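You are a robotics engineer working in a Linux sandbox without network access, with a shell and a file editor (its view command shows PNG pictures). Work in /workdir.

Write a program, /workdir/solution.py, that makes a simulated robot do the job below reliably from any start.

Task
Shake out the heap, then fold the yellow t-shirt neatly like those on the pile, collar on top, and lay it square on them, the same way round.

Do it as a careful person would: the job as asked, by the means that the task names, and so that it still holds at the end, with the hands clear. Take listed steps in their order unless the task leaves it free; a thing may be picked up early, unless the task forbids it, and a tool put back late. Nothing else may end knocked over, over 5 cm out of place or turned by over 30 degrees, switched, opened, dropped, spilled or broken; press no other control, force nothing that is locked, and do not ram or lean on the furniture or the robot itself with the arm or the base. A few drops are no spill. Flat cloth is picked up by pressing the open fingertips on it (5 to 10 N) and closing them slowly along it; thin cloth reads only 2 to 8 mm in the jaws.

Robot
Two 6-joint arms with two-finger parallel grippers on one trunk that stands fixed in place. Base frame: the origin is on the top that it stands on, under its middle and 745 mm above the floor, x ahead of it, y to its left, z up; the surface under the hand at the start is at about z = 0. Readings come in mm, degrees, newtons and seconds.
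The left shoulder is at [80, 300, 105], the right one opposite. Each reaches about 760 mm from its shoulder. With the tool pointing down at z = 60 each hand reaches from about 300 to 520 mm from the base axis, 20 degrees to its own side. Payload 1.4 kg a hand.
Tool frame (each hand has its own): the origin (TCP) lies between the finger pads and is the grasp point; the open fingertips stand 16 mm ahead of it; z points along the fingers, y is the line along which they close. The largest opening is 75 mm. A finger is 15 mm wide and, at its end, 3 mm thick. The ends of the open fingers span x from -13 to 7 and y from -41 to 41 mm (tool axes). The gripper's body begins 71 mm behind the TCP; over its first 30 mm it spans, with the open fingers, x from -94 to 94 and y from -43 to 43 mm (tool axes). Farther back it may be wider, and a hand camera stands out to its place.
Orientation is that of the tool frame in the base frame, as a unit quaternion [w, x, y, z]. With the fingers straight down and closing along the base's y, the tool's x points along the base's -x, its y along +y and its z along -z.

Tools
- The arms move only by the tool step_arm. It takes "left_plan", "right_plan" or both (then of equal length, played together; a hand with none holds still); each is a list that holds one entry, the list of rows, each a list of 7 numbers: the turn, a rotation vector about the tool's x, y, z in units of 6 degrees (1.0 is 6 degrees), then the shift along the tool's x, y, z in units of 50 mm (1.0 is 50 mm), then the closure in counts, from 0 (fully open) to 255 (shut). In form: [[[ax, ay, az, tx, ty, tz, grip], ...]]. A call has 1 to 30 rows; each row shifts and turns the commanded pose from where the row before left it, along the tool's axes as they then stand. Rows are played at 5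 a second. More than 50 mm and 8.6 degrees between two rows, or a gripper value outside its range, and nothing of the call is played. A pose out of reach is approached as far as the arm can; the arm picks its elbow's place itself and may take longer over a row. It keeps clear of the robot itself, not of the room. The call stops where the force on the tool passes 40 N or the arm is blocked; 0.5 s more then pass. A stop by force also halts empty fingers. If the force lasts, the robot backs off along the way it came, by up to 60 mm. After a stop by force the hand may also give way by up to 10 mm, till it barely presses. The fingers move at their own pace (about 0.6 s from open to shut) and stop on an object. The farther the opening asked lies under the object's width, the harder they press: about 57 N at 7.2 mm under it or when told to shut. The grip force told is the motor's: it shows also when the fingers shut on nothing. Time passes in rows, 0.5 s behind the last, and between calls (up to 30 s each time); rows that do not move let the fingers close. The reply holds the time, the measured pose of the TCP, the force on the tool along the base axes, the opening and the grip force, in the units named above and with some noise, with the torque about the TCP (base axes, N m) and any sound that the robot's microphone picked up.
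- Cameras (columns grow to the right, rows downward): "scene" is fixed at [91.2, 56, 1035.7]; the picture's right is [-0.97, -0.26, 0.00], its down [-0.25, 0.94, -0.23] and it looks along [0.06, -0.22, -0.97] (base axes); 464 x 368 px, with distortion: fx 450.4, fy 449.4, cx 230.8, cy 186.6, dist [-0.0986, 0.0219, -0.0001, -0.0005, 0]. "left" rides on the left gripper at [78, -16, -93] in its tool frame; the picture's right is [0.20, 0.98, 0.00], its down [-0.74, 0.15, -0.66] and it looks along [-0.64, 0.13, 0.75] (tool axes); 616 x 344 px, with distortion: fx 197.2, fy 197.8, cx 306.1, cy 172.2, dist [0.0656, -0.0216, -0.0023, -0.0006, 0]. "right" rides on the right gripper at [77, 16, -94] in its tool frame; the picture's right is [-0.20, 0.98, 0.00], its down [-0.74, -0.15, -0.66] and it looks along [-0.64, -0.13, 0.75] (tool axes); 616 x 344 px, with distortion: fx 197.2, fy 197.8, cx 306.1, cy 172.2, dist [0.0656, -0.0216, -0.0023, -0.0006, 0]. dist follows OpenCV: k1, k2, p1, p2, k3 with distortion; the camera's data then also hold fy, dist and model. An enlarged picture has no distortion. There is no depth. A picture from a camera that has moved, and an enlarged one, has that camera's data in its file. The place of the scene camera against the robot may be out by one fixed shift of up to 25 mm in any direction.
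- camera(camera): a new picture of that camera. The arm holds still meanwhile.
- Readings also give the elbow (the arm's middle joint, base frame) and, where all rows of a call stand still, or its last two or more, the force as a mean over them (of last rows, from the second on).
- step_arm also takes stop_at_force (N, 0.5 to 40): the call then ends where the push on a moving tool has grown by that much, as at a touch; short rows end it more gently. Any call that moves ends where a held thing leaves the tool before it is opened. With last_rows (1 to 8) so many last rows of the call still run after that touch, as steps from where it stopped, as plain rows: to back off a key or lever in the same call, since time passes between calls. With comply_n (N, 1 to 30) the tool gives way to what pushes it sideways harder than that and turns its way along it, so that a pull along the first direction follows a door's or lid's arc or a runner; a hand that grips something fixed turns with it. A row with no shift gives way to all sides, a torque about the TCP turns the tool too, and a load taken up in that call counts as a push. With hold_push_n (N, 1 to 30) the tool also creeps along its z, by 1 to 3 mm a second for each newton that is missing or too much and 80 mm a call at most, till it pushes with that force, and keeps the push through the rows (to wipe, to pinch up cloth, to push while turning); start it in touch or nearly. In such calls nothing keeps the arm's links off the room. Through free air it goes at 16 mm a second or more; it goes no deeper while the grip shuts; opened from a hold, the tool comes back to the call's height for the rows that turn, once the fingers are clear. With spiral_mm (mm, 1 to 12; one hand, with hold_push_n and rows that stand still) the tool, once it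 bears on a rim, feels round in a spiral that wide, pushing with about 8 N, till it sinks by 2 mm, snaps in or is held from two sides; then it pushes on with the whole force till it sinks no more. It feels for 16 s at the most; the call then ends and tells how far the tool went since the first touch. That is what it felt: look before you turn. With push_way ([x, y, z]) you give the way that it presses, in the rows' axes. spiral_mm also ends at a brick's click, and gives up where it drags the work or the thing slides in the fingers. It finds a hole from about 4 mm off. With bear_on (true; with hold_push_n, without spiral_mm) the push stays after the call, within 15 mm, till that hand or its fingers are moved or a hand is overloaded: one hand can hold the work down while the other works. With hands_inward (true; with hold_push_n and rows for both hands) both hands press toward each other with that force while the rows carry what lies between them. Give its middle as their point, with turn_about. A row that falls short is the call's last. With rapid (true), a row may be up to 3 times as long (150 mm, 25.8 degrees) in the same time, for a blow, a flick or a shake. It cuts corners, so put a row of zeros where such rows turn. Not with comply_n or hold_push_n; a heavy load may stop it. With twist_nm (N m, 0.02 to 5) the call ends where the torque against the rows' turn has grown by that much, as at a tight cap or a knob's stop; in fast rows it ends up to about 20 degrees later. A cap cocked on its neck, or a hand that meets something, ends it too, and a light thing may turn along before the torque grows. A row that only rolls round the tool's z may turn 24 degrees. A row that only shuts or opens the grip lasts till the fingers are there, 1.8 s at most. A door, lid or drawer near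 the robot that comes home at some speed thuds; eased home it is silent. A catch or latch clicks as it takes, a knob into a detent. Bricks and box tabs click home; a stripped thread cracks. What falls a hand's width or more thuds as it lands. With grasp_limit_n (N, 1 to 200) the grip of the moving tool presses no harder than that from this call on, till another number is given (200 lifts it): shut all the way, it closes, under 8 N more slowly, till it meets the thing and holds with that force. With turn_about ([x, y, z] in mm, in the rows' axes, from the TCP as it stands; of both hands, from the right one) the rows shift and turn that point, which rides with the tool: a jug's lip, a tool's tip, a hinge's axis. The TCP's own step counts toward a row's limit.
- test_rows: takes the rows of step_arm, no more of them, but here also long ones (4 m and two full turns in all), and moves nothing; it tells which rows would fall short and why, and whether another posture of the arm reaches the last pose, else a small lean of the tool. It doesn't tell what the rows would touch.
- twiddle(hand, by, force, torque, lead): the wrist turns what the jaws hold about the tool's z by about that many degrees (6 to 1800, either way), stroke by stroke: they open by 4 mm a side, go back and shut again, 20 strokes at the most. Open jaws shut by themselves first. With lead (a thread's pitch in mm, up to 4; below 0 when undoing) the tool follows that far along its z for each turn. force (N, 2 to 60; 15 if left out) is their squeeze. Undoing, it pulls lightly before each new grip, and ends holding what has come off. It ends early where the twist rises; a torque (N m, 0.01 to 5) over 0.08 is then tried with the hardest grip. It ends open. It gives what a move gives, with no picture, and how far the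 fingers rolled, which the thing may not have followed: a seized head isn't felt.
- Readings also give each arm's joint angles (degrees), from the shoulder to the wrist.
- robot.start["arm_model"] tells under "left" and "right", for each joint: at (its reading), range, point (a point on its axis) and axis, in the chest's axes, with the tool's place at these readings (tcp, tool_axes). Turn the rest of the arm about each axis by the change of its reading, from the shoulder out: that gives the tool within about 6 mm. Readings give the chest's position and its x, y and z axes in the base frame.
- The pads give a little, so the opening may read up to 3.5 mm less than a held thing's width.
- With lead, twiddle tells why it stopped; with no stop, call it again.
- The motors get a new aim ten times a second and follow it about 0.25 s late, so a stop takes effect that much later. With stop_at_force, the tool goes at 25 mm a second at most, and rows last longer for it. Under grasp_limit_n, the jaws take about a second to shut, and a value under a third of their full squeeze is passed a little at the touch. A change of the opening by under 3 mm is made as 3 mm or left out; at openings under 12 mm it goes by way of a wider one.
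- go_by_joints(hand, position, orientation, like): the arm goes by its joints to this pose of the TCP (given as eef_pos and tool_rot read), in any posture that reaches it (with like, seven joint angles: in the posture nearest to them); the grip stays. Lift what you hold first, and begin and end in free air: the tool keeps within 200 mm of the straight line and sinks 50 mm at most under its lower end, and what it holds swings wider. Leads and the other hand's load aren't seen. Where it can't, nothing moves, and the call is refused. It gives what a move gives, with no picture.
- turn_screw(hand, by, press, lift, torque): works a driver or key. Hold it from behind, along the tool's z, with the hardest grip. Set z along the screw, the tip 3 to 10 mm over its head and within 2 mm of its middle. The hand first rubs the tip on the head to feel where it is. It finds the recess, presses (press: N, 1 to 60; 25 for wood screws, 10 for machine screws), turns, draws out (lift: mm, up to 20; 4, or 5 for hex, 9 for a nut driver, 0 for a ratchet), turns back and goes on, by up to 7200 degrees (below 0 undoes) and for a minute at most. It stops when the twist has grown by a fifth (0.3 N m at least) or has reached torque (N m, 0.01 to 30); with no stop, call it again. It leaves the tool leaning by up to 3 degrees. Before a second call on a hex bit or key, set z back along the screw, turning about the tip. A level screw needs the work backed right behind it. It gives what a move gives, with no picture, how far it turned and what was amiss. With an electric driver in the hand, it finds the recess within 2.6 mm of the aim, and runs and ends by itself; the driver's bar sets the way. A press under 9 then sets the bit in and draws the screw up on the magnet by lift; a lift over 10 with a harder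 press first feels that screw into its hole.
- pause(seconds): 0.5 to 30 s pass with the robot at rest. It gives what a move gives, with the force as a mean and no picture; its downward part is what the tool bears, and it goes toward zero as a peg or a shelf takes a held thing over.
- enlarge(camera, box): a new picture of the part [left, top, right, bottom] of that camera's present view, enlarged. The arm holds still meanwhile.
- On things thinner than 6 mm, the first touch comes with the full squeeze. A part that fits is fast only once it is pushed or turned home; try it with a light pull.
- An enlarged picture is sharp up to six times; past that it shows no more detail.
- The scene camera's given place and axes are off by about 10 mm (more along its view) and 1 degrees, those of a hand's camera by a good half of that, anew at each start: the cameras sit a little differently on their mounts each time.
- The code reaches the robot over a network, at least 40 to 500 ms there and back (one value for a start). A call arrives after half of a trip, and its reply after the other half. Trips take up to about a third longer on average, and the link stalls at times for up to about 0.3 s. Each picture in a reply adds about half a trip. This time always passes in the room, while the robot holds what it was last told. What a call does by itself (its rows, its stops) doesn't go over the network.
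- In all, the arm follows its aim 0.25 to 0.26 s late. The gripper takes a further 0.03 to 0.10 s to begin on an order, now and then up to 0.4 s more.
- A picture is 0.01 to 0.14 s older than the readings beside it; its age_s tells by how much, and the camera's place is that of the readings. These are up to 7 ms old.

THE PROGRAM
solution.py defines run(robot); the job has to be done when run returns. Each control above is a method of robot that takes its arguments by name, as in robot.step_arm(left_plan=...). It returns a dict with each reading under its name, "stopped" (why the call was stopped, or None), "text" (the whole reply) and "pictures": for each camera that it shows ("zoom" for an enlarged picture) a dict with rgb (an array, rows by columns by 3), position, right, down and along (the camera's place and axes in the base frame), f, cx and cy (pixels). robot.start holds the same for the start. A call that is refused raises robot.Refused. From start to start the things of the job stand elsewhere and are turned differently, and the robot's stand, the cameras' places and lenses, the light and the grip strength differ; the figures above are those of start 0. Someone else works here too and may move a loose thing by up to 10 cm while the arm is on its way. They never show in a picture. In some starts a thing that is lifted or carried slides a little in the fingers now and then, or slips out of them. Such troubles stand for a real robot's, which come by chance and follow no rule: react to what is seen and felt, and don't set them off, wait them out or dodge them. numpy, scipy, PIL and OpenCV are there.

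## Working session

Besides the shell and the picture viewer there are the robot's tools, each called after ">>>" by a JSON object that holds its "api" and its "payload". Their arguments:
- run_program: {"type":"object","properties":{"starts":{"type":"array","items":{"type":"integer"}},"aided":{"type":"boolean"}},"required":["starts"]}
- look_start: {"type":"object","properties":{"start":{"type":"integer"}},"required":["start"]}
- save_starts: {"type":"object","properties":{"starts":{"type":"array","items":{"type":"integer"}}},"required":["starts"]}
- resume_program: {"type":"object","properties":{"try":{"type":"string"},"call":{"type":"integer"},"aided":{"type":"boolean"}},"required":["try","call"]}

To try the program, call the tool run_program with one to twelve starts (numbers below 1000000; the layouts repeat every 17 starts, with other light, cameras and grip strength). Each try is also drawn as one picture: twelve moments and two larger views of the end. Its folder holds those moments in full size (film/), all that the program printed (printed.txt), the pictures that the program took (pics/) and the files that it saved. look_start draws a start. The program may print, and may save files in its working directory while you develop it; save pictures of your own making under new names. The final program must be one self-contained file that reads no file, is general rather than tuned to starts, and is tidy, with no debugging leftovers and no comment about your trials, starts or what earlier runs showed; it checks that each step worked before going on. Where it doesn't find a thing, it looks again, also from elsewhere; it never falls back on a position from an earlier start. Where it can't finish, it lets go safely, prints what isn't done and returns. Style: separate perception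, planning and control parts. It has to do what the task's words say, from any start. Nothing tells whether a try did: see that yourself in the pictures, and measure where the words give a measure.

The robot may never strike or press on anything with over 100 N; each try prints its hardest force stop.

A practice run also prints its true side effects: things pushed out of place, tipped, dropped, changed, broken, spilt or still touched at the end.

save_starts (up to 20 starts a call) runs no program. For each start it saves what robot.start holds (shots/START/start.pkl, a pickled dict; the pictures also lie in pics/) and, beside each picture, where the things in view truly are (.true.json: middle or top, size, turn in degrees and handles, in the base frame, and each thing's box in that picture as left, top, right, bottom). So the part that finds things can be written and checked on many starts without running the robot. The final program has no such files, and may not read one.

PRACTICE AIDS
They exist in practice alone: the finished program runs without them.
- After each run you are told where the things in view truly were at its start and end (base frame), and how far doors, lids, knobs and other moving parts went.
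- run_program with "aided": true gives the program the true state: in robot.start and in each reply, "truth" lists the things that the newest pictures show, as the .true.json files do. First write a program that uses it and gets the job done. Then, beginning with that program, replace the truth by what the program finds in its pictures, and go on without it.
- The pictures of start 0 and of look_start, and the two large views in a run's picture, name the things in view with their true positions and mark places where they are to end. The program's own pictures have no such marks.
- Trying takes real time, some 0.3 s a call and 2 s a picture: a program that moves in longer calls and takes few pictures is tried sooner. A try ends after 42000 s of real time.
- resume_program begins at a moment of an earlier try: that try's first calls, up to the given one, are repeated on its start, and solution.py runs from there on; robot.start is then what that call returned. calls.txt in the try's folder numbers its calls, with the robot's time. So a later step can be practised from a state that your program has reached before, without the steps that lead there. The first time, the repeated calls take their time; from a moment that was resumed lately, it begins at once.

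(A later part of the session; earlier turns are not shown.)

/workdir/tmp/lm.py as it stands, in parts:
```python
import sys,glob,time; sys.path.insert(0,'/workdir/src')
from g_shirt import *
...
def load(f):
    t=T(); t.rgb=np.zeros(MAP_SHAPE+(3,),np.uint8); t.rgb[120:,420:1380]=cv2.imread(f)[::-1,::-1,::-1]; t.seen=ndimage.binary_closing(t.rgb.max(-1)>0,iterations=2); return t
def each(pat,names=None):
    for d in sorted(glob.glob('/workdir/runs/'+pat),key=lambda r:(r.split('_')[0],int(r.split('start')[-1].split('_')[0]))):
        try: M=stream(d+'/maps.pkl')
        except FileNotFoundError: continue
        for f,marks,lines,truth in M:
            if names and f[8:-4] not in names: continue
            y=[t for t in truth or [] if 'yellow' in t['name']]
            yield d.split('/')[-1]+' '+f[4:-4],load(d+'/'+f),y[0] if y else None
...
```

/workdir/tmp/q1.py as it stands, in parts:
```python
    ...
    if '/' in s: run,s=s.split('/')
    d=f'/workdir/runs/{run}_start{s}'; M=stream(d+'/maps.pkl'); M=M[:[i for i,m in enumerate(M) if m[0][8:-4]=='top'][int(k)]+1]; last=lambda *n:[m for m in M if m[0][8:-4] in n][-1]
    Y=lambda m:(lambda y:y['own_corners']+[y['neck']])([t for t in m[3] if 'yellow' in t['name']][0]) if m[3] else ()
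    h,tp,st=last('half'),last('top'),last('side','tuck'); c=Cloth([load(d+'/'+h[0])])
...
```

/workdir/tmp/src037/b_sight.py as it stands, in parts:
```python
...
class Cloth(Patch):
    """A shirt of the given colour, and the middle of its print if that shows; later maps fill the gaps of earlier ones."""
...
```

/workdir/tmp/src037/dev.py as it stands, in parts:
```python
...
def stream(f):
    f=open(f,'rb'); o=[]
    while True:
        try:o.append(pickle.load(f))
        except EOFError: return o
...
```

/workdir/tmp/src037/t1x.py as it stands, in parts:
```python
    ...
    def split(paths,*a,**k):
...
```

View /workdir/tmp/a.png

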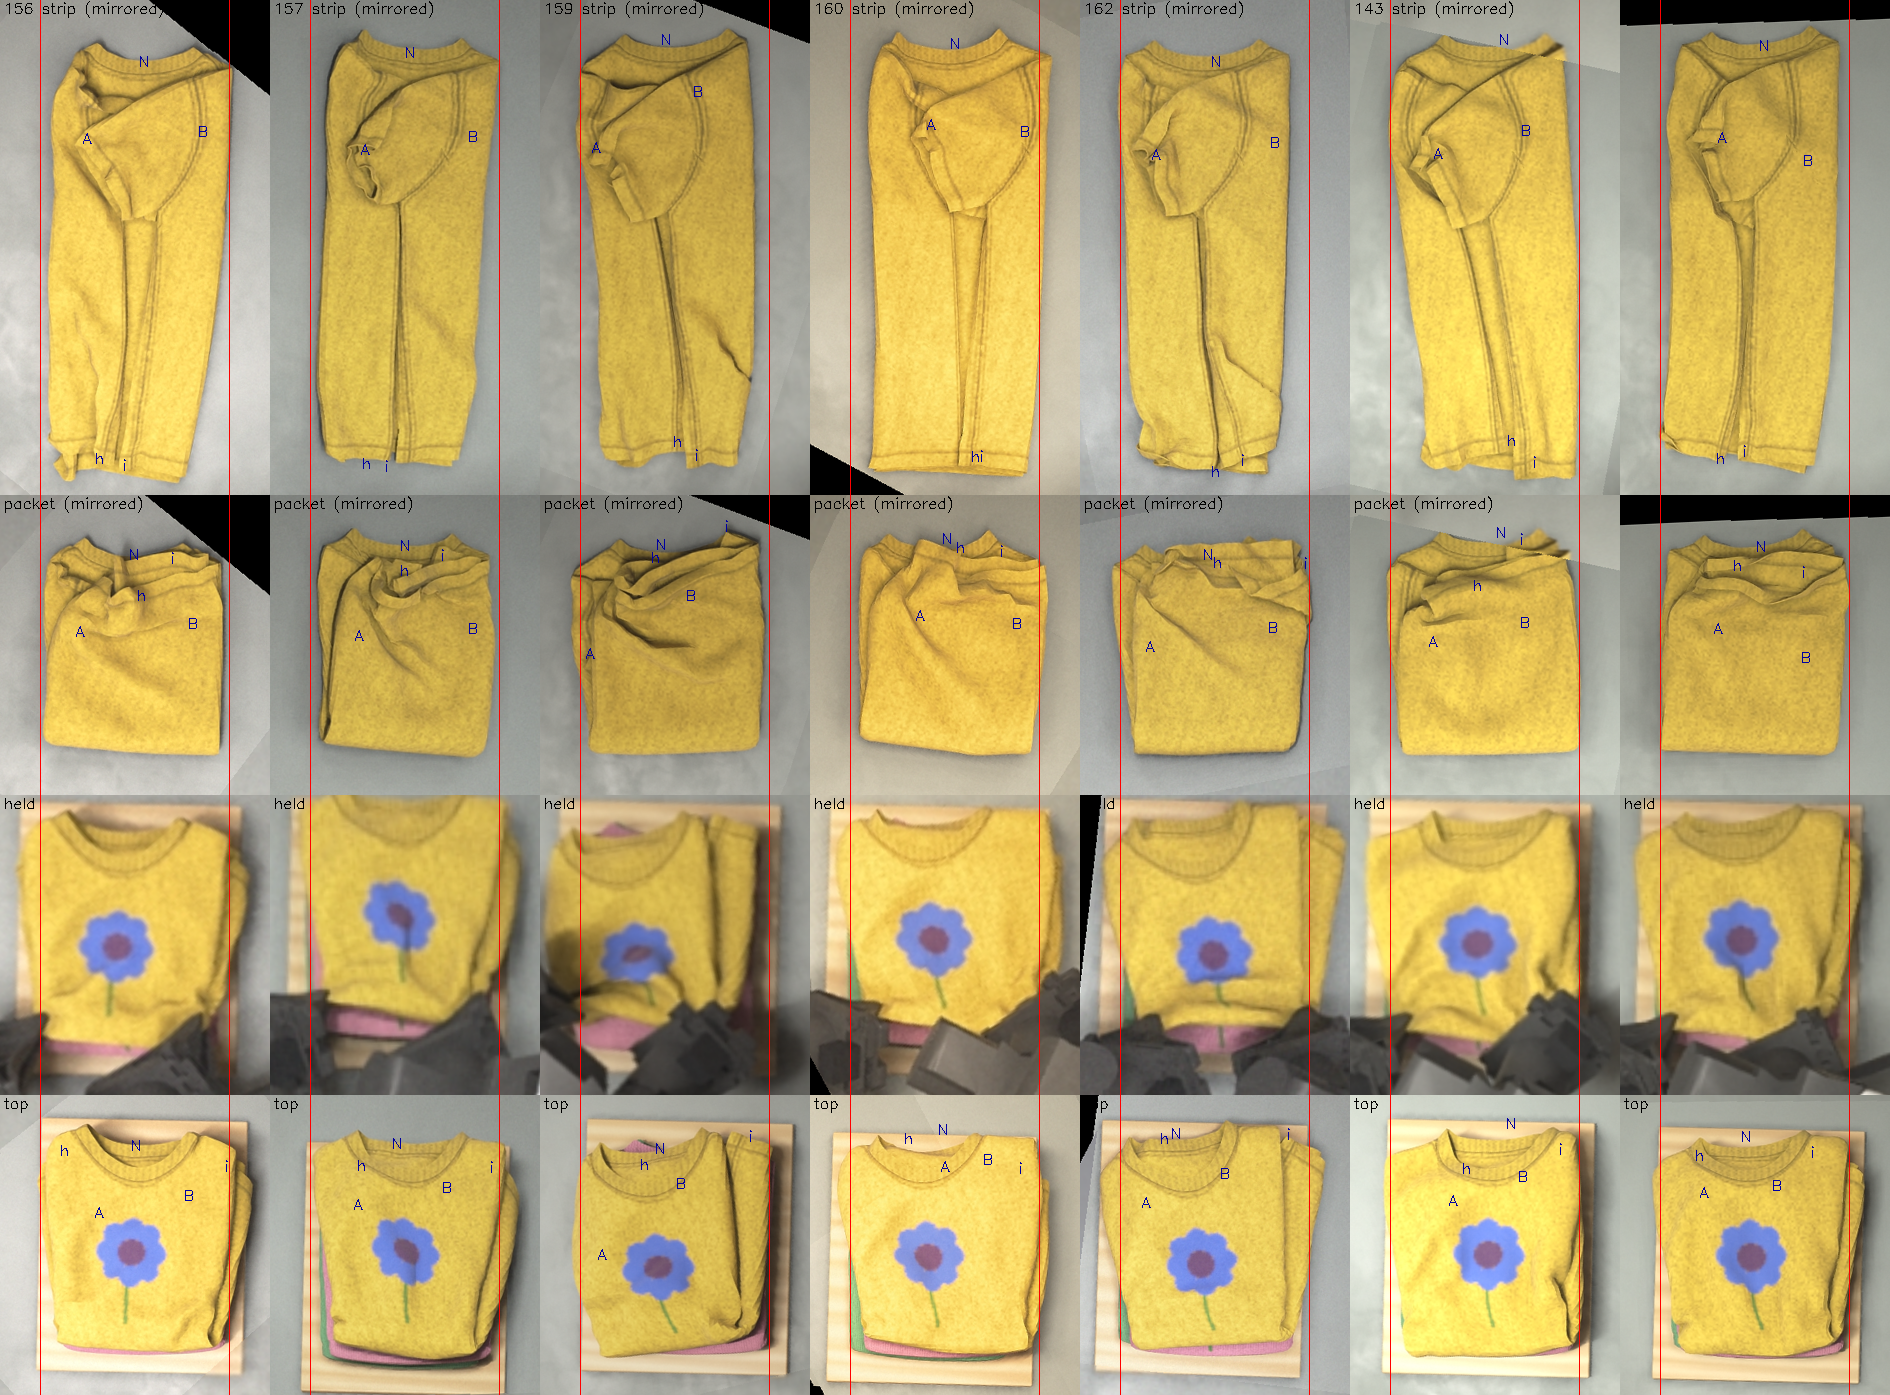

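```bash
cd /workdir/tmp; cat pr.py; ls ../runs/037_start159; grep -n "^# take\|^# pinched\|^# corrected\|^# opened\|^# located\|^# mid" ../runs/037_start159/log.txt | tail -32 | cut -c1-420
```

```text
# pr.py RUN starts stages names [scale] [crop]
import sys,glob,cv2,numpy as np,os
a=sys.argv; sc=float(a[5]) if len(a)>5 else .75; c=[int(v) for v in a[6].split(',')] if len(a)>6 else (160,50,470,290)
rows=[]
for s in a[2].split(','):
    for st in a[3].split(','):
        row=[]
        for h in ('left','right'):
            for n in a[4].split(','):
                f=f'/workdir/runs/{a[1]}_start{s}/probe_{st}_{n}_{h}.jpg'
                im=cv2.imread(f) if os.path.exists(f) else np.zeros((344,616,3),np.uint8)
                im=cv2.resize(im,(616,344))[c[1]:c[3],c[0]:c[2]]; im=cv2.resize(im,None,fx=sc,fy=sc,interpolation=cv2.INTER_AREA if sc<1 else cv2.INTER_CUBIC)
                cv2.putText(im,f'{s} {st} {n} {h[0]}',(3,13),0,.45,(0,0,255),1); row.append(im)
        rows.append(np.hstack(row))
cv2.imwrite('/workdir/tmp/a.png',np.vstack(rows))
calls.txt
film
film.png
keep.pkl
log.txt
map_033_pile.png
map_037_heap.png
map_055_cuff.png
map_098_cuff.png
map_119_hem.png
map_157_hem.png
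map_172_p2.png
map_182_sidehang.png
map_198_p2a.png
map_208_rehang.png
map_223_p2b.png
map_233_rehang.png
map_247_p3.png
map_255_side.png
map_278_p4.png
map_286_half.png
map_288_pile.png
map_300_pile.png
map_322_p5.png
map_332_top.png
map_349_back.png
map_359_back.png
map_370_back.png
maps.pkl
pics
printed.txt
probe_2_held_left.jpg
probe_2_held_right.jpg
probe_2_opened_left.jpg
probe_2_opened_right.jpg
probe_2_pinched_left.jpg
probe_2_pinched_right.jpg
probe_2a_held_left.jpg
probe_2a_held_right.jpg
probe_2a_opened_left.jpg
probe_2a_opened_right.jpg
probe_2a_pinched_left.jpg
probe_2a_pinched_right.jpg
probe_2b_held_left.jpg
probe_2b_held_right.jpg
probe_2b_opened_left.jpg
probe_2b_opened_right.jpg
probe_2b_pinched_left.jpg
probe_2b_pinched_right.jpg
probe_3_held_left.jpg
probe_3_held_right.jpg
probe_3_opened_left.jpg
probe_3_opened_right.jpg
probe_3_pinched_left.jpg
probe_3_pinched_right.jpg
probe_4_held_left.jpg
probe_4_held_right.jpg
probe_4_opened_left.jpg
probe_4_opened_right.jpg
probe_4_pinched_left.jpg
probe_4_pinched_right.jpg
probe_5_held_left.jpg
probe_5_held_right.jpg
probe_5_opened_left.jpg
probe_5_opened_right.jpg
probe_5_pinched_left.jpg
probe_5_pinched_right.jpg
probe_5_pushed_left.jpg
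probe_6_above.jpg
probe_6_home.jpg
recs.pkl
solution.py
260:# mid right 0.2 6.8 short 6.7 [-0.1 -6.2 10.4] 26.7
262:# pinched left Scoop 41 lag -4.4 gap 5.5 [ 4.5 -1.2 -0.3]
263:# pinched right Scoop 41 lag -0.8 gap 4.1 [-3.8 18.1  1.7]
273:# opened 48 [3.2, 3.5]
283:# located rehang [298.1 210.2] -84.1 0.86 106775.0
286:# take {'left': array([407.5, 200. ,  16.2, -84.1,  -8.4,   3.2]), 'right': array([547.8, -89.8,  15.2,  59.9,  15.2,  42.1])} {'right': array([ 287. , -133.2,   26.4,  122.9,    9. ,   48.7]), 'left': array([313.3, 190.4,  24. , -84.1,  47.3,   8.9])}
292:# mid right -3.2 5.3 short 8.5 [-1.9 -0.7  7.1] 29.3
293:# mid left 4.0 9.5 short 5.5 [ 2.5 -1.8  8.5] 23.5
295:# pinched right Scoop 38 lag 3.4 gap 2.9 [13.4 16.4 -0.5]
296:# pinched left Scoop 38 lag 7.5 gap 2.3 [ 7.   5.1 -3.7]
299:# corrected 1.0 {'right': array([0., 0.]), 'left': array([0., 0.])}
305:# opened 48 [2.9, 2.3]
313:# located side [283.3 211.2] -81.0 0.98 67459.0
317:# take {'left': array([332.1, 177.8,  16.1, -54. ,  -6.1,  -9.4]), 'right': array([229.1, 152.8,  15.9,  63. ,  25.7,  27.3])} {'left': array([ 390.4, -138.2,   33.1,   63. ,    7. ,  -26. ]), 'right': array([ 283.6, -171.6,   28.4,  -44. ,   24.7,   42.9])}
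323:# mid left 4.5 9.9 short 5.4 [ 1.6  1.8 10.5] 30.7
324:# mid right 2.9 8.4 short 5.5 [-2.6 -0.4  9. ] 29.0
326:# pinched left SlantScoop 47 lag 7.1 gap 3.2 [ 7.8  1.3 -1.6]
327:# pinched right SlantScoop 47 lag 4.4 gap 1.7 [ 3.8 17.1  2.8]
335:# mid right 0.4 14.3 short 13.9 [-6.9 -2.7 10.9] 37.1
337:# pinched right SlantScoop 47 lag 2.0 gap 3.5 [13.1 12.1  3.5]
340:# corrected 1.0 {'left': array([0., 0.]), 'right': array([0., 0.])}
346:# opened 48 [2.9, 3.2]
354:# located half [280.5 213.2] -79.5 0.77 37947.0
375:# take {'left': array([246.5, -42.3,  14.8,   1.5,  44.4, -13.4]), 'right': array([386.3, -15.8,  16.4, -16.5,  15.1, -19.6])} {'right': array([357.5,  65.2,  82.6, -37.3,  45.9, -12.3]), 'left': array([322. , 214.8,  82.6, -46.3,  17.4, -44.2])}
380:# mid right 6.4 12.9 short 6.6 [2.2 4.7 9.9] 33.3
381:# mid left -1.2 5.9 short 7.1 [-7.8  6.7 13.8] 30.2
383:# pinched right Scoop 48 lag 10.2 gap 3.8 [3.2 9.7 2.2]
384:# pinched left Scoop 48 lag -6.4 gap 6.4 [ 8.5 -6.1  7.9]
392:# mid right 6.2 14.9 short 8.7 [ 2.3  3.6 11.1] 40.3
394:# pinched right Scoop 48 lag 6.6 gap 4.3 [-0.6  0.5  1.7]
397:# corrected 1.0 {'right': array([0., 0.]), 'left': array([0., 0.])}
404:# opened 48 [3.8, 6.1]
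```

```bash
cd /workdir/tmp; cat > q2.py <<'EOF'
# q2.py RUN starts : H2 strip / held / packet in base frame with truth
from lm import *
sc=1.15; cols=[]
for s in sys.argv[2].split(','):
    s,k=(s+':0').split(':')[:2]; run=sys.argv[1]
    if '/' in s: run,s=s.split('/')
    d=f'/workdir/runs/{run}_start{s}'; M=stream(d+'/maps.pkl'); i=[i for i,m in enumerate(M) if m[0][8:-4]=='p4'][int(k)]; col=[]
    c=Cloth([load(d+'/'+M[i+1][0])]).centre
    for m in M[i-1:i+2]:
        x0,x1,y0,y1=int(c[0])-135,int(c[0])+135,int(c[1])-150,int(c[1])+(350 if m is M[i-1] else 150)
        t=load(d+'/'+m[0]); im=t.rgb[x0+140:x1+140,y0+900:y1+900][::-1,::-1,::-1]; im=cv2.resize(np.ascontiguousarray(im),None,fx=sc,fy=sc,interpolation=cv2.INTER_CUBIC)
        y=[t for t in m[3] if 'yellow' in t['name']][0]
        for p,n in zip(y['own_corners']+[y['neck']],'hiABN'): cv2.putText(im,n,(int((y1-p[1])*sc)-4,int((x1-p[0])*sc)+4),0,.5,(200,0,0),1)
        cv2.putText(im,s+' '+m[0][4:-4],(3,13),0,.5,(0,0,255),1); col.append(im)
    cols.append(np.hstack(col))
cv2.imwrite('a.png',np.vstack(cols))
EOF
python q2.py 037 156,157,159,160,162; cp a.png b.png; python pr.py 037 156,157,159,160,162 4 pinched,held,opened 0.9
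```

```text
(no output)
```

View /workdir/tmp/b.png

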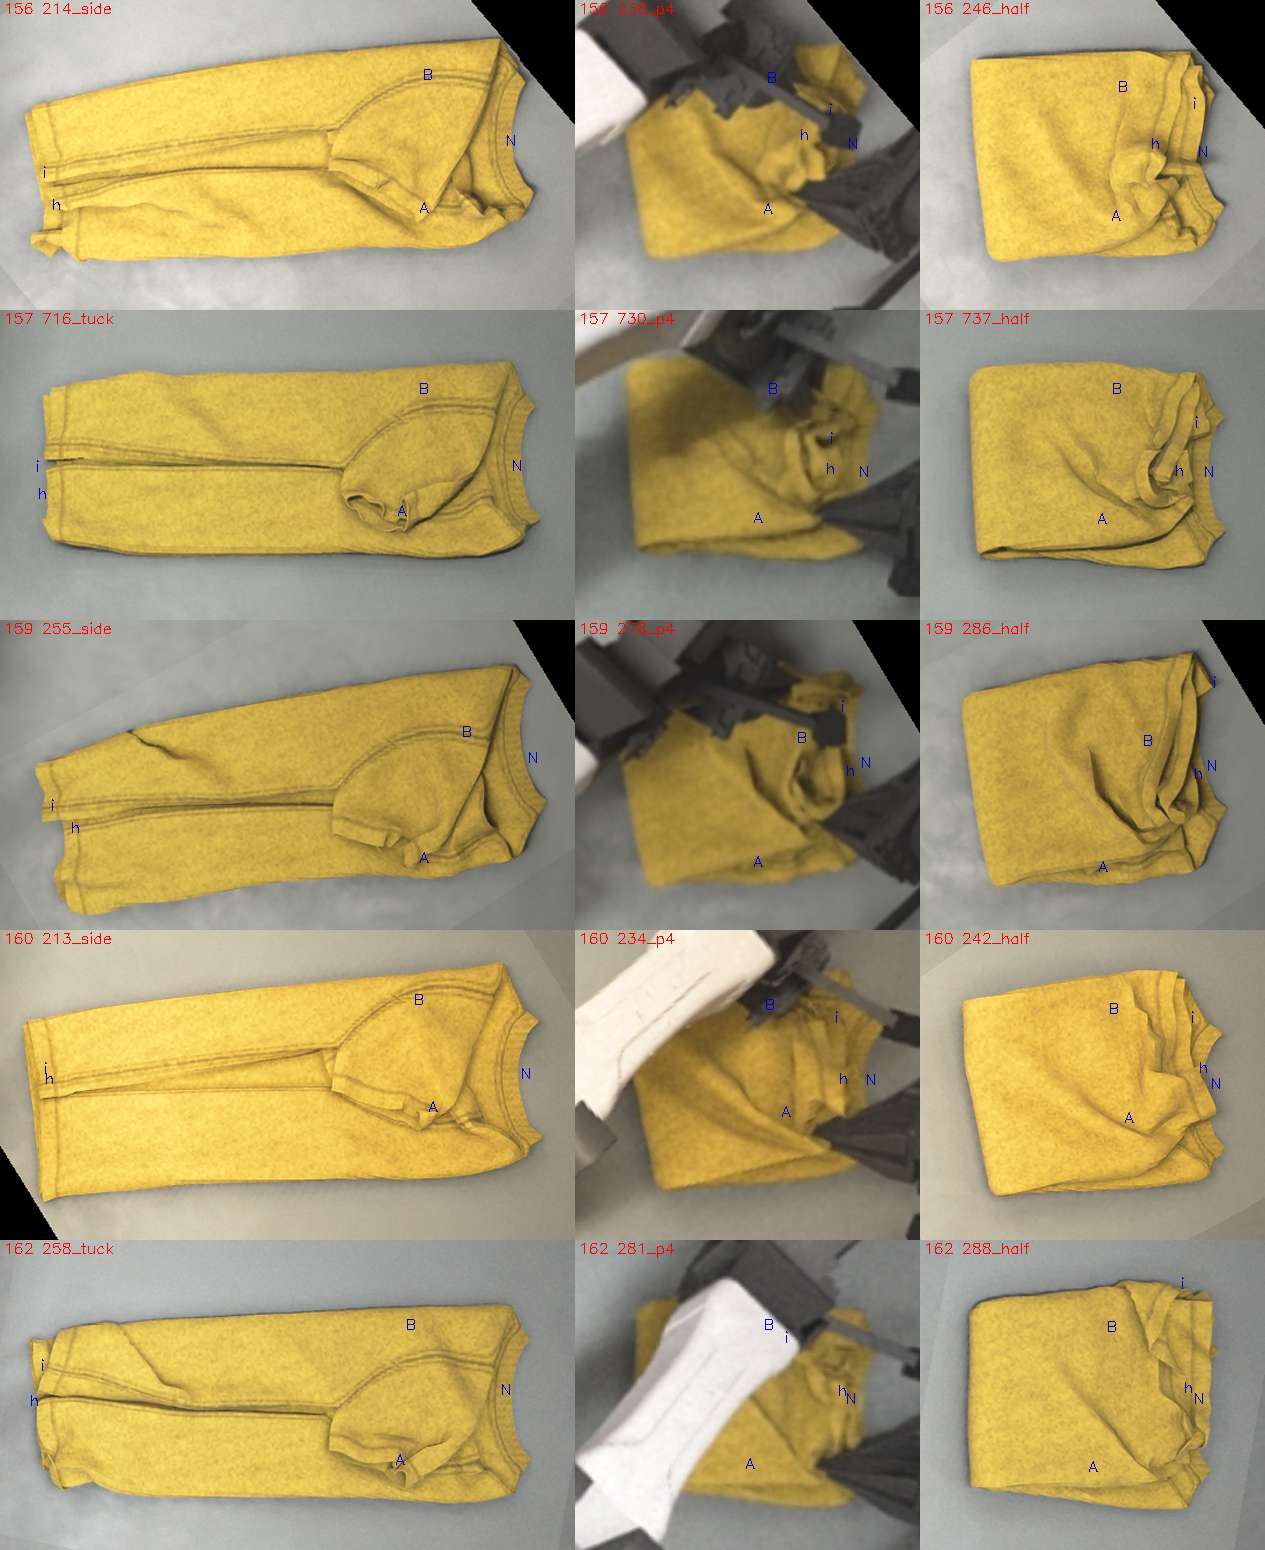

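View /workdir/tmp/a.png

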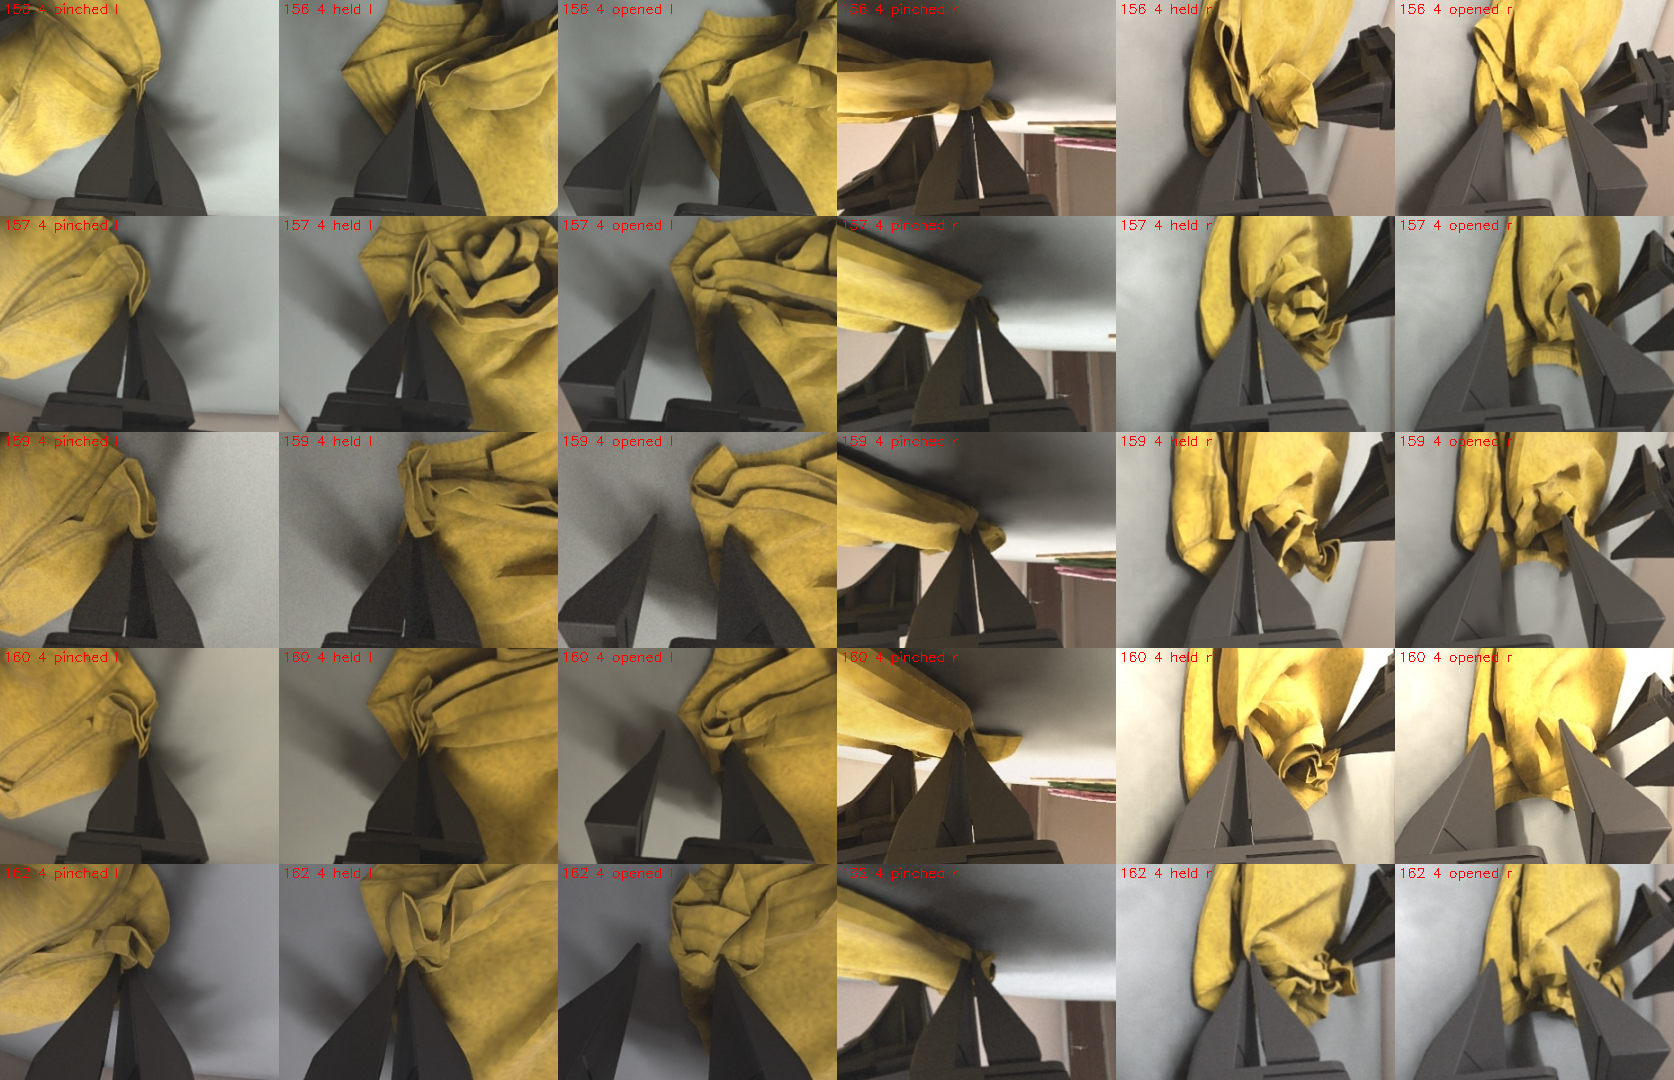

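```bash
cd /workdir/tmp
cat > q3.py <<'EOF'
# q3.py RUN starts first count [scale] [names]: sequence of maps per start, one row each
import sys,glob; sys.path.insert(0,'/workdir/src')
from b_sight import *
from dev import stream
a=sys.argv; sc=float(a[5]) if len(a)>5 else .5; x0,x1,y0,y1=60,680,-340,340; n=int(a[4])
def px(p): return (int((y1-p[1])*sc),int((x1-p[0])*sc))
rows=[]
for s in a[2].split(','):
    s,k=(s+':'+a[3]).split(':')[:2]; d=f'/workdir/runs/{a[1]}_start{s}'; ims=[]
    M=[m for m in stream(d+'/maps.pkl') if (m[0][8:-4] in a[6].split(',') if len(a)>6 else m[0][8:-4] not in ('pile','back','heap') and not m[0][8:10] in ('p2','p3','p4','p5'))]
    for f,marks,lines,truth in M[int(k):int(k)+n]:
        im=cv2.imread(d+'/'+f); im=cv2.resize(im[700-x1:700-x0,480-y1:480-y0],None,fx=sc,fy=sc,interpolation=cv2.INTER_AREA)
        for l in lines[1:]: cv2.polylines(im,[np.array([px(p) for p in l])],True,(255,0,255),1)
        for p in marks: cv2.circle(im,px(p),3,(0,0,255),-1)
        for t in truth or []:
            if 'yellow' in t['name']:
                for p,c in zip(t['own_corners']+[t['neck']],'hiBAN'): u=px(p); cv2.putText(im,c,(u[0]-4,u[1]+4),0,.4,(200,0,0),1)
        cv2.putText(im,s+' '+f[4:-4],(3,14),0,.5,(0,0,255),1); ims.append(im)
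    while len(ims)<n: ims.append(np.zeros((int((x1-x0)*sc+.5),int((y1-y0)*sc+.5),3),np.uint8))
    rows.append(np.hstack(ims))
cv2.imwrite('/workdir/tmp/a.png',np.vstack(rows))
EOF
python q3.py 037 153,154,158,165 3 4 0.62
```

```text
(no output)
```

View /workdir/tmp/a.png

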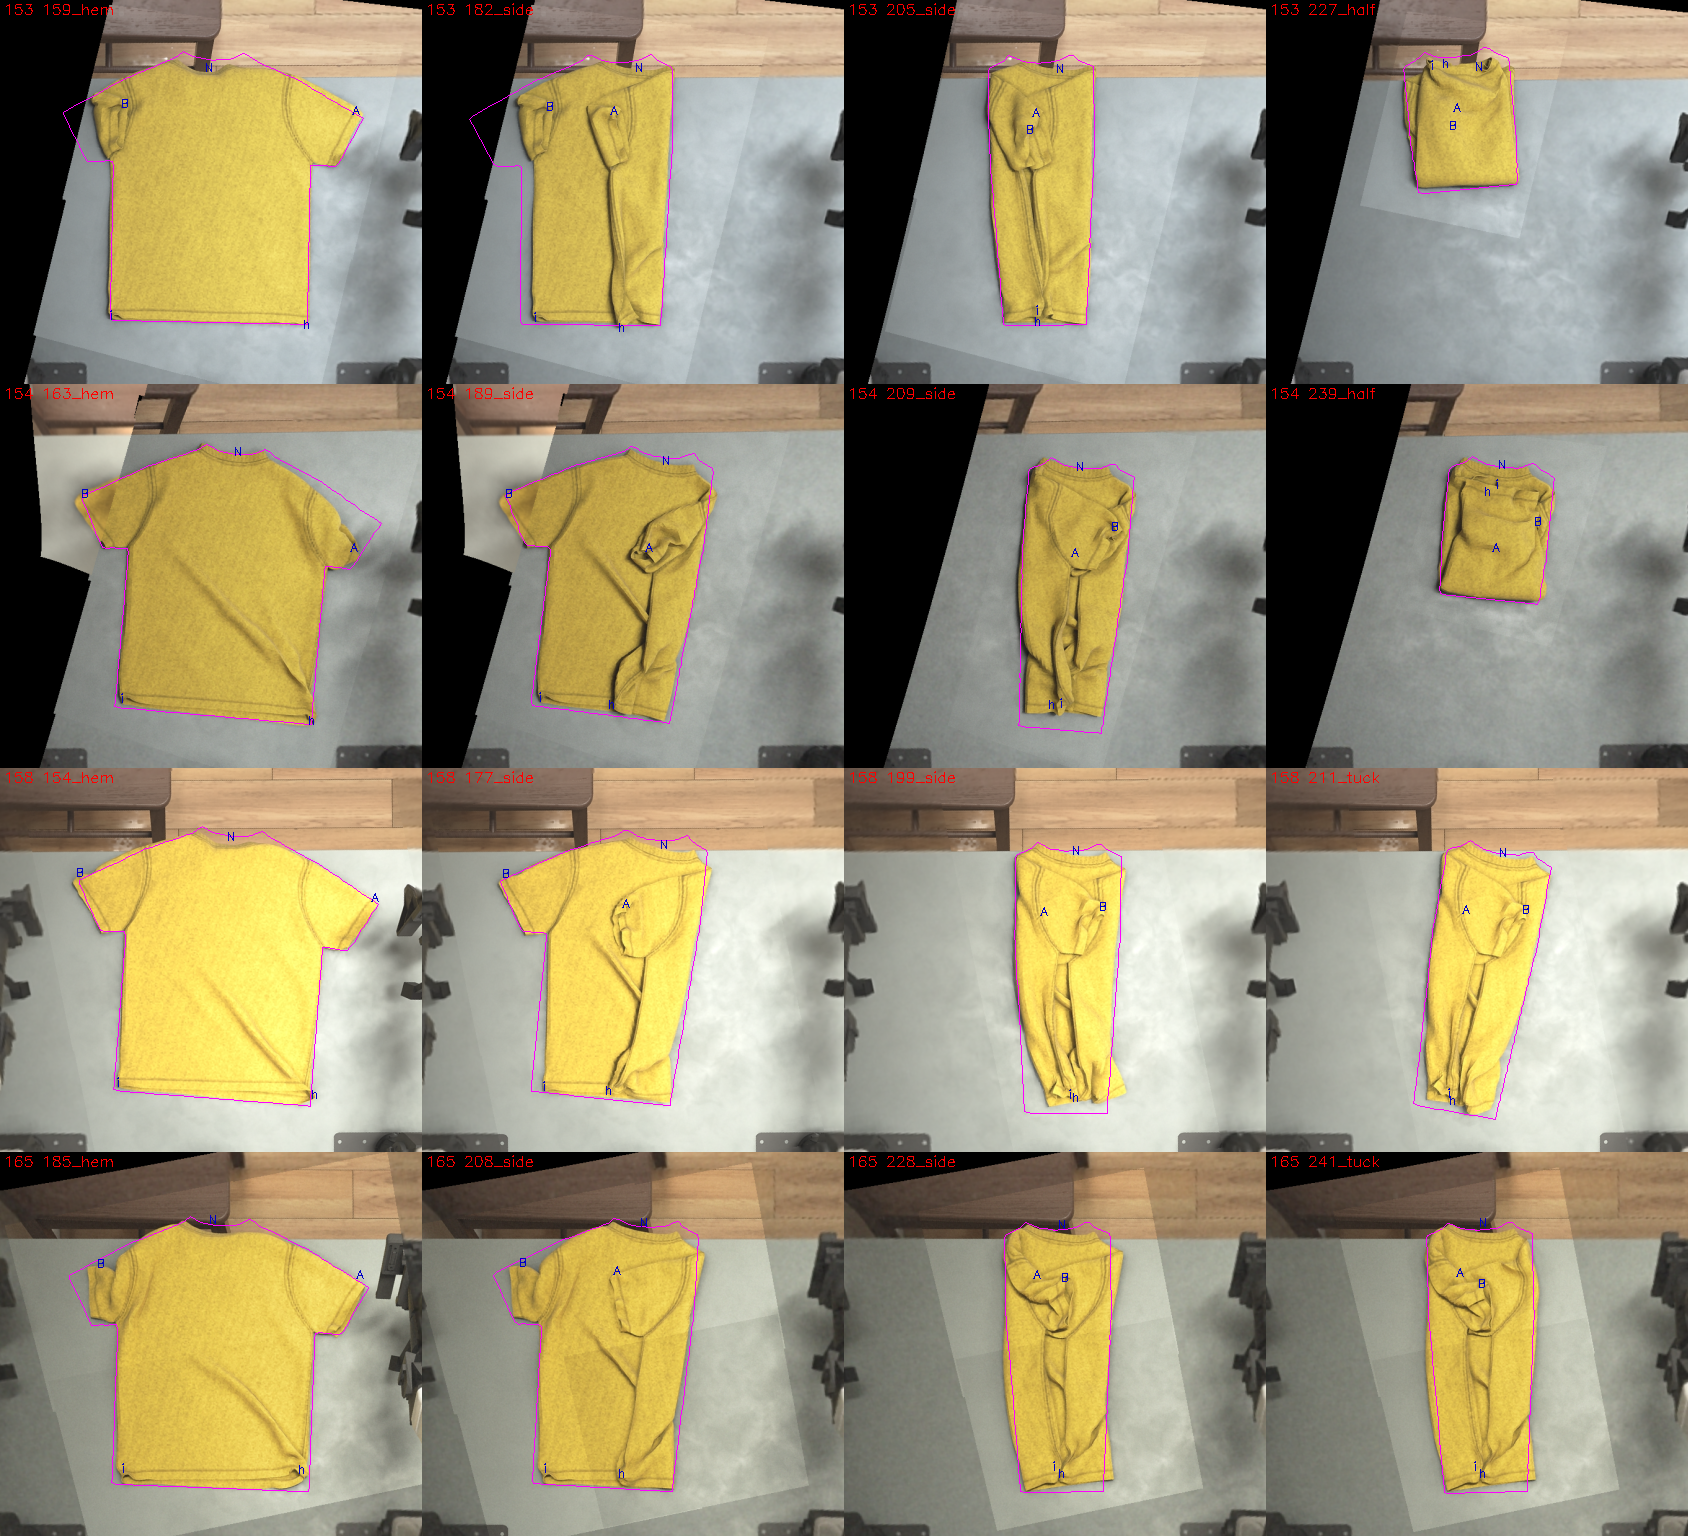

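```bash
cd /workdir; for s in 154 160 167; do echo "== $s"; grep -E "^# (back|pile \[|goal|down|pushed)" runs/037_start$s/log.txt | cut -c1-330 | tail -9; done; echo == 163; grep -E "^# (back|pile \[|goal|located half)" runs/037_start163/log.txt | cut -c1-300; for s in 167 169; do echo == $s; grep -E "^# located" runs/037_start$s/log.txt | head -7; done
```

```text
== 154
# pile [ 389.1 -597.9] -160.9 0.93 35194.0 [289.8  -0.2] [('t-s', 430.0, -36.0, 54.0), ('pin', 385.0, -597.0, 109.0), ('gre', 376.0, -607.0, 106.0), ('oar', 382.0, -603.0, 108.0)]
# goal [ 365.1 -260.1] -184.0
# pile [ 385.5 -260.5] -173.1 0.98 36945.0 [288.7   0.7] [('t-s', 430.0, -36.0, 54.0), ('pin', 386.0, -262.0, 96.0), ('gre', 373.0, -271.0, 93.0), ('oar', 380.0, -268.0, 95.0)]
# down [ 371.9 -115.3    1.2] [0.  0.  1.1]
# pushed [ 356.7 -325.6   -0.5] [ 357.7 -331.5    0.4] [ 18.6   3.9 -22.9] [ 19.1   4.1 -24. ] [2.  3.3 0.3]
# back [ 387.3 -429.2] -161 -> [ 396.4 -422.6] -160 0.99 [('t-s', 415.0, -425.0, 97.0), ('pin', 396.0, -425.0, 108.0), ('gre', 387.0, -436.0, 106.0), ('oar', 392.0, -432.0, 107.0)]
# down [ 388.6 -271.8    0.9] [-0.5  0.9  1.2]
# pushed [ 394.4 -482.7    6. ] [ 397.3 -487.1    0.4] [ 18.8   3.8 -23.5] [ 19.1   4.1 -24. ] [-2.9  2.2  0.2]
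# back [ 389.1 -597.9] -161 -> [ 410.5 -573.2] -157 1.0 [('t-s', 424.0, -574.0, 97.0), ('pin', 405.0, -574.0, 111.0), ('gre', 396.0, -579.0, 109.0), ('oar', 396.0, -505.0, 106.0)]
== 160
# pile [179.7 714.5] 19.2 0.96 38749.0 [286.3   1.1] [('t-s', 325.0, 90.0, 73.0), ('pin', 172.0, 663.0, -69.0), ('gre', 181.0, 672.0, -72.0), ('oar', 175.0, 670.0, -70.0)]
# pile [155.1 675.6] 22.1 0.96 35810.0 [288.8   1.4] [('t-s', 297.0, -112.0, 54.0), ('pin', 172.0, 663.0, -69.0), ('gre', 181.0, 672.0, -72.0), ('oar', 175.0, 670.0, -70.0)]
# goal [415.  129.4] -1.89369493942678
# pile [396.4 127.7] 4.1 0.95 35125.0 [292.2   0.3] [('t-s', 297.0, -112.0, 54.0), ('gre', 417.0, 127.0, -90.0), ('pin', 412.0, 117.0, -87.0), ('oar', 411.0, 127.0, -89.0)]
# pile [396.3 128. ] 4.0 0.95 35134.0 [292.4   0.2] [('t-s', 355.0, -208.0, 74.0), ('gre', 417.0, 127.0, -90.0), ('pin', 412.0, 117.0, -87.0), ('oar', 411.0, 127.0, -89.0)]
# pile [175.8 691.4] 15.9 0.97 35755.0 [288.8   1. ] [('t-s', 355.0, -208.0, 74.0), ('pin', 192.0, 679.0, -75.0), ('gre', 196.0, 694.0, -78.0), ('oar', 190.0, 687.0, -77.0)]
== 167
# down [382.8 276.7   1.9] [-0.7  0.   1. ]
# pushed [323.3 396.7  -0. ] [322.1 400.1   0.4] [ 1.2 -4.2 23.1] [ 0.9 -4.4 23.9] [ 3.  -2.8 -0.4]
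# back [276.5 501.4] 1 -> [279.1 529. ] 7 0.98 [('t-s', 272.0, 510.0, 90.0), ('pin', 278.0, 523.0, -83.0), ('gre', 286.0, 526.0, -87.0), ('oar', 288.0, 505.0, -87.0)]
# down [456.5 484.    6.1] [ 0.  -0.1  0.6]
# pushed [288.7 507.1   1.2] [279.6 504.3   1.9] [-88.9 -15.3  19.5] [-89.1 -17.3  19.7] [4.1 0.8 0.4]
# back [151.5 570.3] 1 -> [149.8 544. ] 3 0.99 [('t-s', 132.0, 530.0, 89.0), ('pin', 140.0, 543.0, -87.0), ('gre', 146.0, 542.0, -91.0), ('oar', 148.0, 525.0, -91.0)]
# down [321.2 484.5   2.5] [0.2 0.4 1. ]
# pushed [206.6 508.2   3. ] [201.1 509.3   0.4] [ 91.4 -22.9   4.2] [ 90.9 -24.1   3.6] [2.  0.2 0.7]
# back [ 73.  575.3] 1 -> [ 71.9 556.9] -2 0.98 [('t-s', 54.0, 542.0, 89.0), ('pin', 63.0, 554.0, -91.0), ('gre', 68.0, 550.0, -95.0), ('oar', 69.0, 535.0, -95.0)]
== 163
# pile [ 62.2 654.4] -4.2 0.81 42752.0 [278.6   1.3] [('t-s', 233.0, 32.0, 73.0), ('pin', 96.0, 604.0, -92.0), ('gre', 106.0, 605.0, -94.0), ('oar', 101.0, 608.0, -93.0)]
# located half [268.6 253.1] -83.9 0.84 67954.0
# located half [280.8 262.3] -86.6 0.9 36847.0
# pile [ 72.  608.1] 0.0 0.97 37027.0 [288.3   1. ] [('t-s', 307.0, -51.0, 60.0), ('pin', 96.0, 604.0, -92.0), ('gre', 106.0, 605.0, -94.0), ('oar', 101.0, 608.0, -93.0)]
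== 167
# located cuff [500.9  71.8] -175.5 0.72 99745.0
# located cuff [504.5  66.7] -176.3 0.97 102409.0
# located cuff [506.4  59.7] -178.3 0.86 104881.0
# located cuff [504.   62.7] -176.6 0.99 104861.0
# located cuff [513.2  86.8] -172.9 0.78 108638.0
# located cuff [546.5  41.2] -178.1 0.69 119389.0
# located hem [145.    3.7] -4.4 0.76 136266.0
== 169
# located cuff [505.2  61.4] -178.3 0.75 105157.0
# located cuff [501.1  73.2] -174.8 0.96 103479.0
# located cuff [507.6  62.8] -176.0 0.79 106428.0
# located cuff [506.3  65.1] -175.2 0.97 107121.0
# located cuff [526.4  26.1] 177.2 0.68 115418.0
# located hem [153.6   8.1] 6.3 0.82 135298.0
# located sidehang [295.7 213.3] -89.4 0.69 93408.0
```

```bash
cd /workdir/tmp; python q3.py 037 157:0,157:7,167:0,169:0 0 7 0.42 heap,cuff,hem,flank
```

```text
(no output)
```

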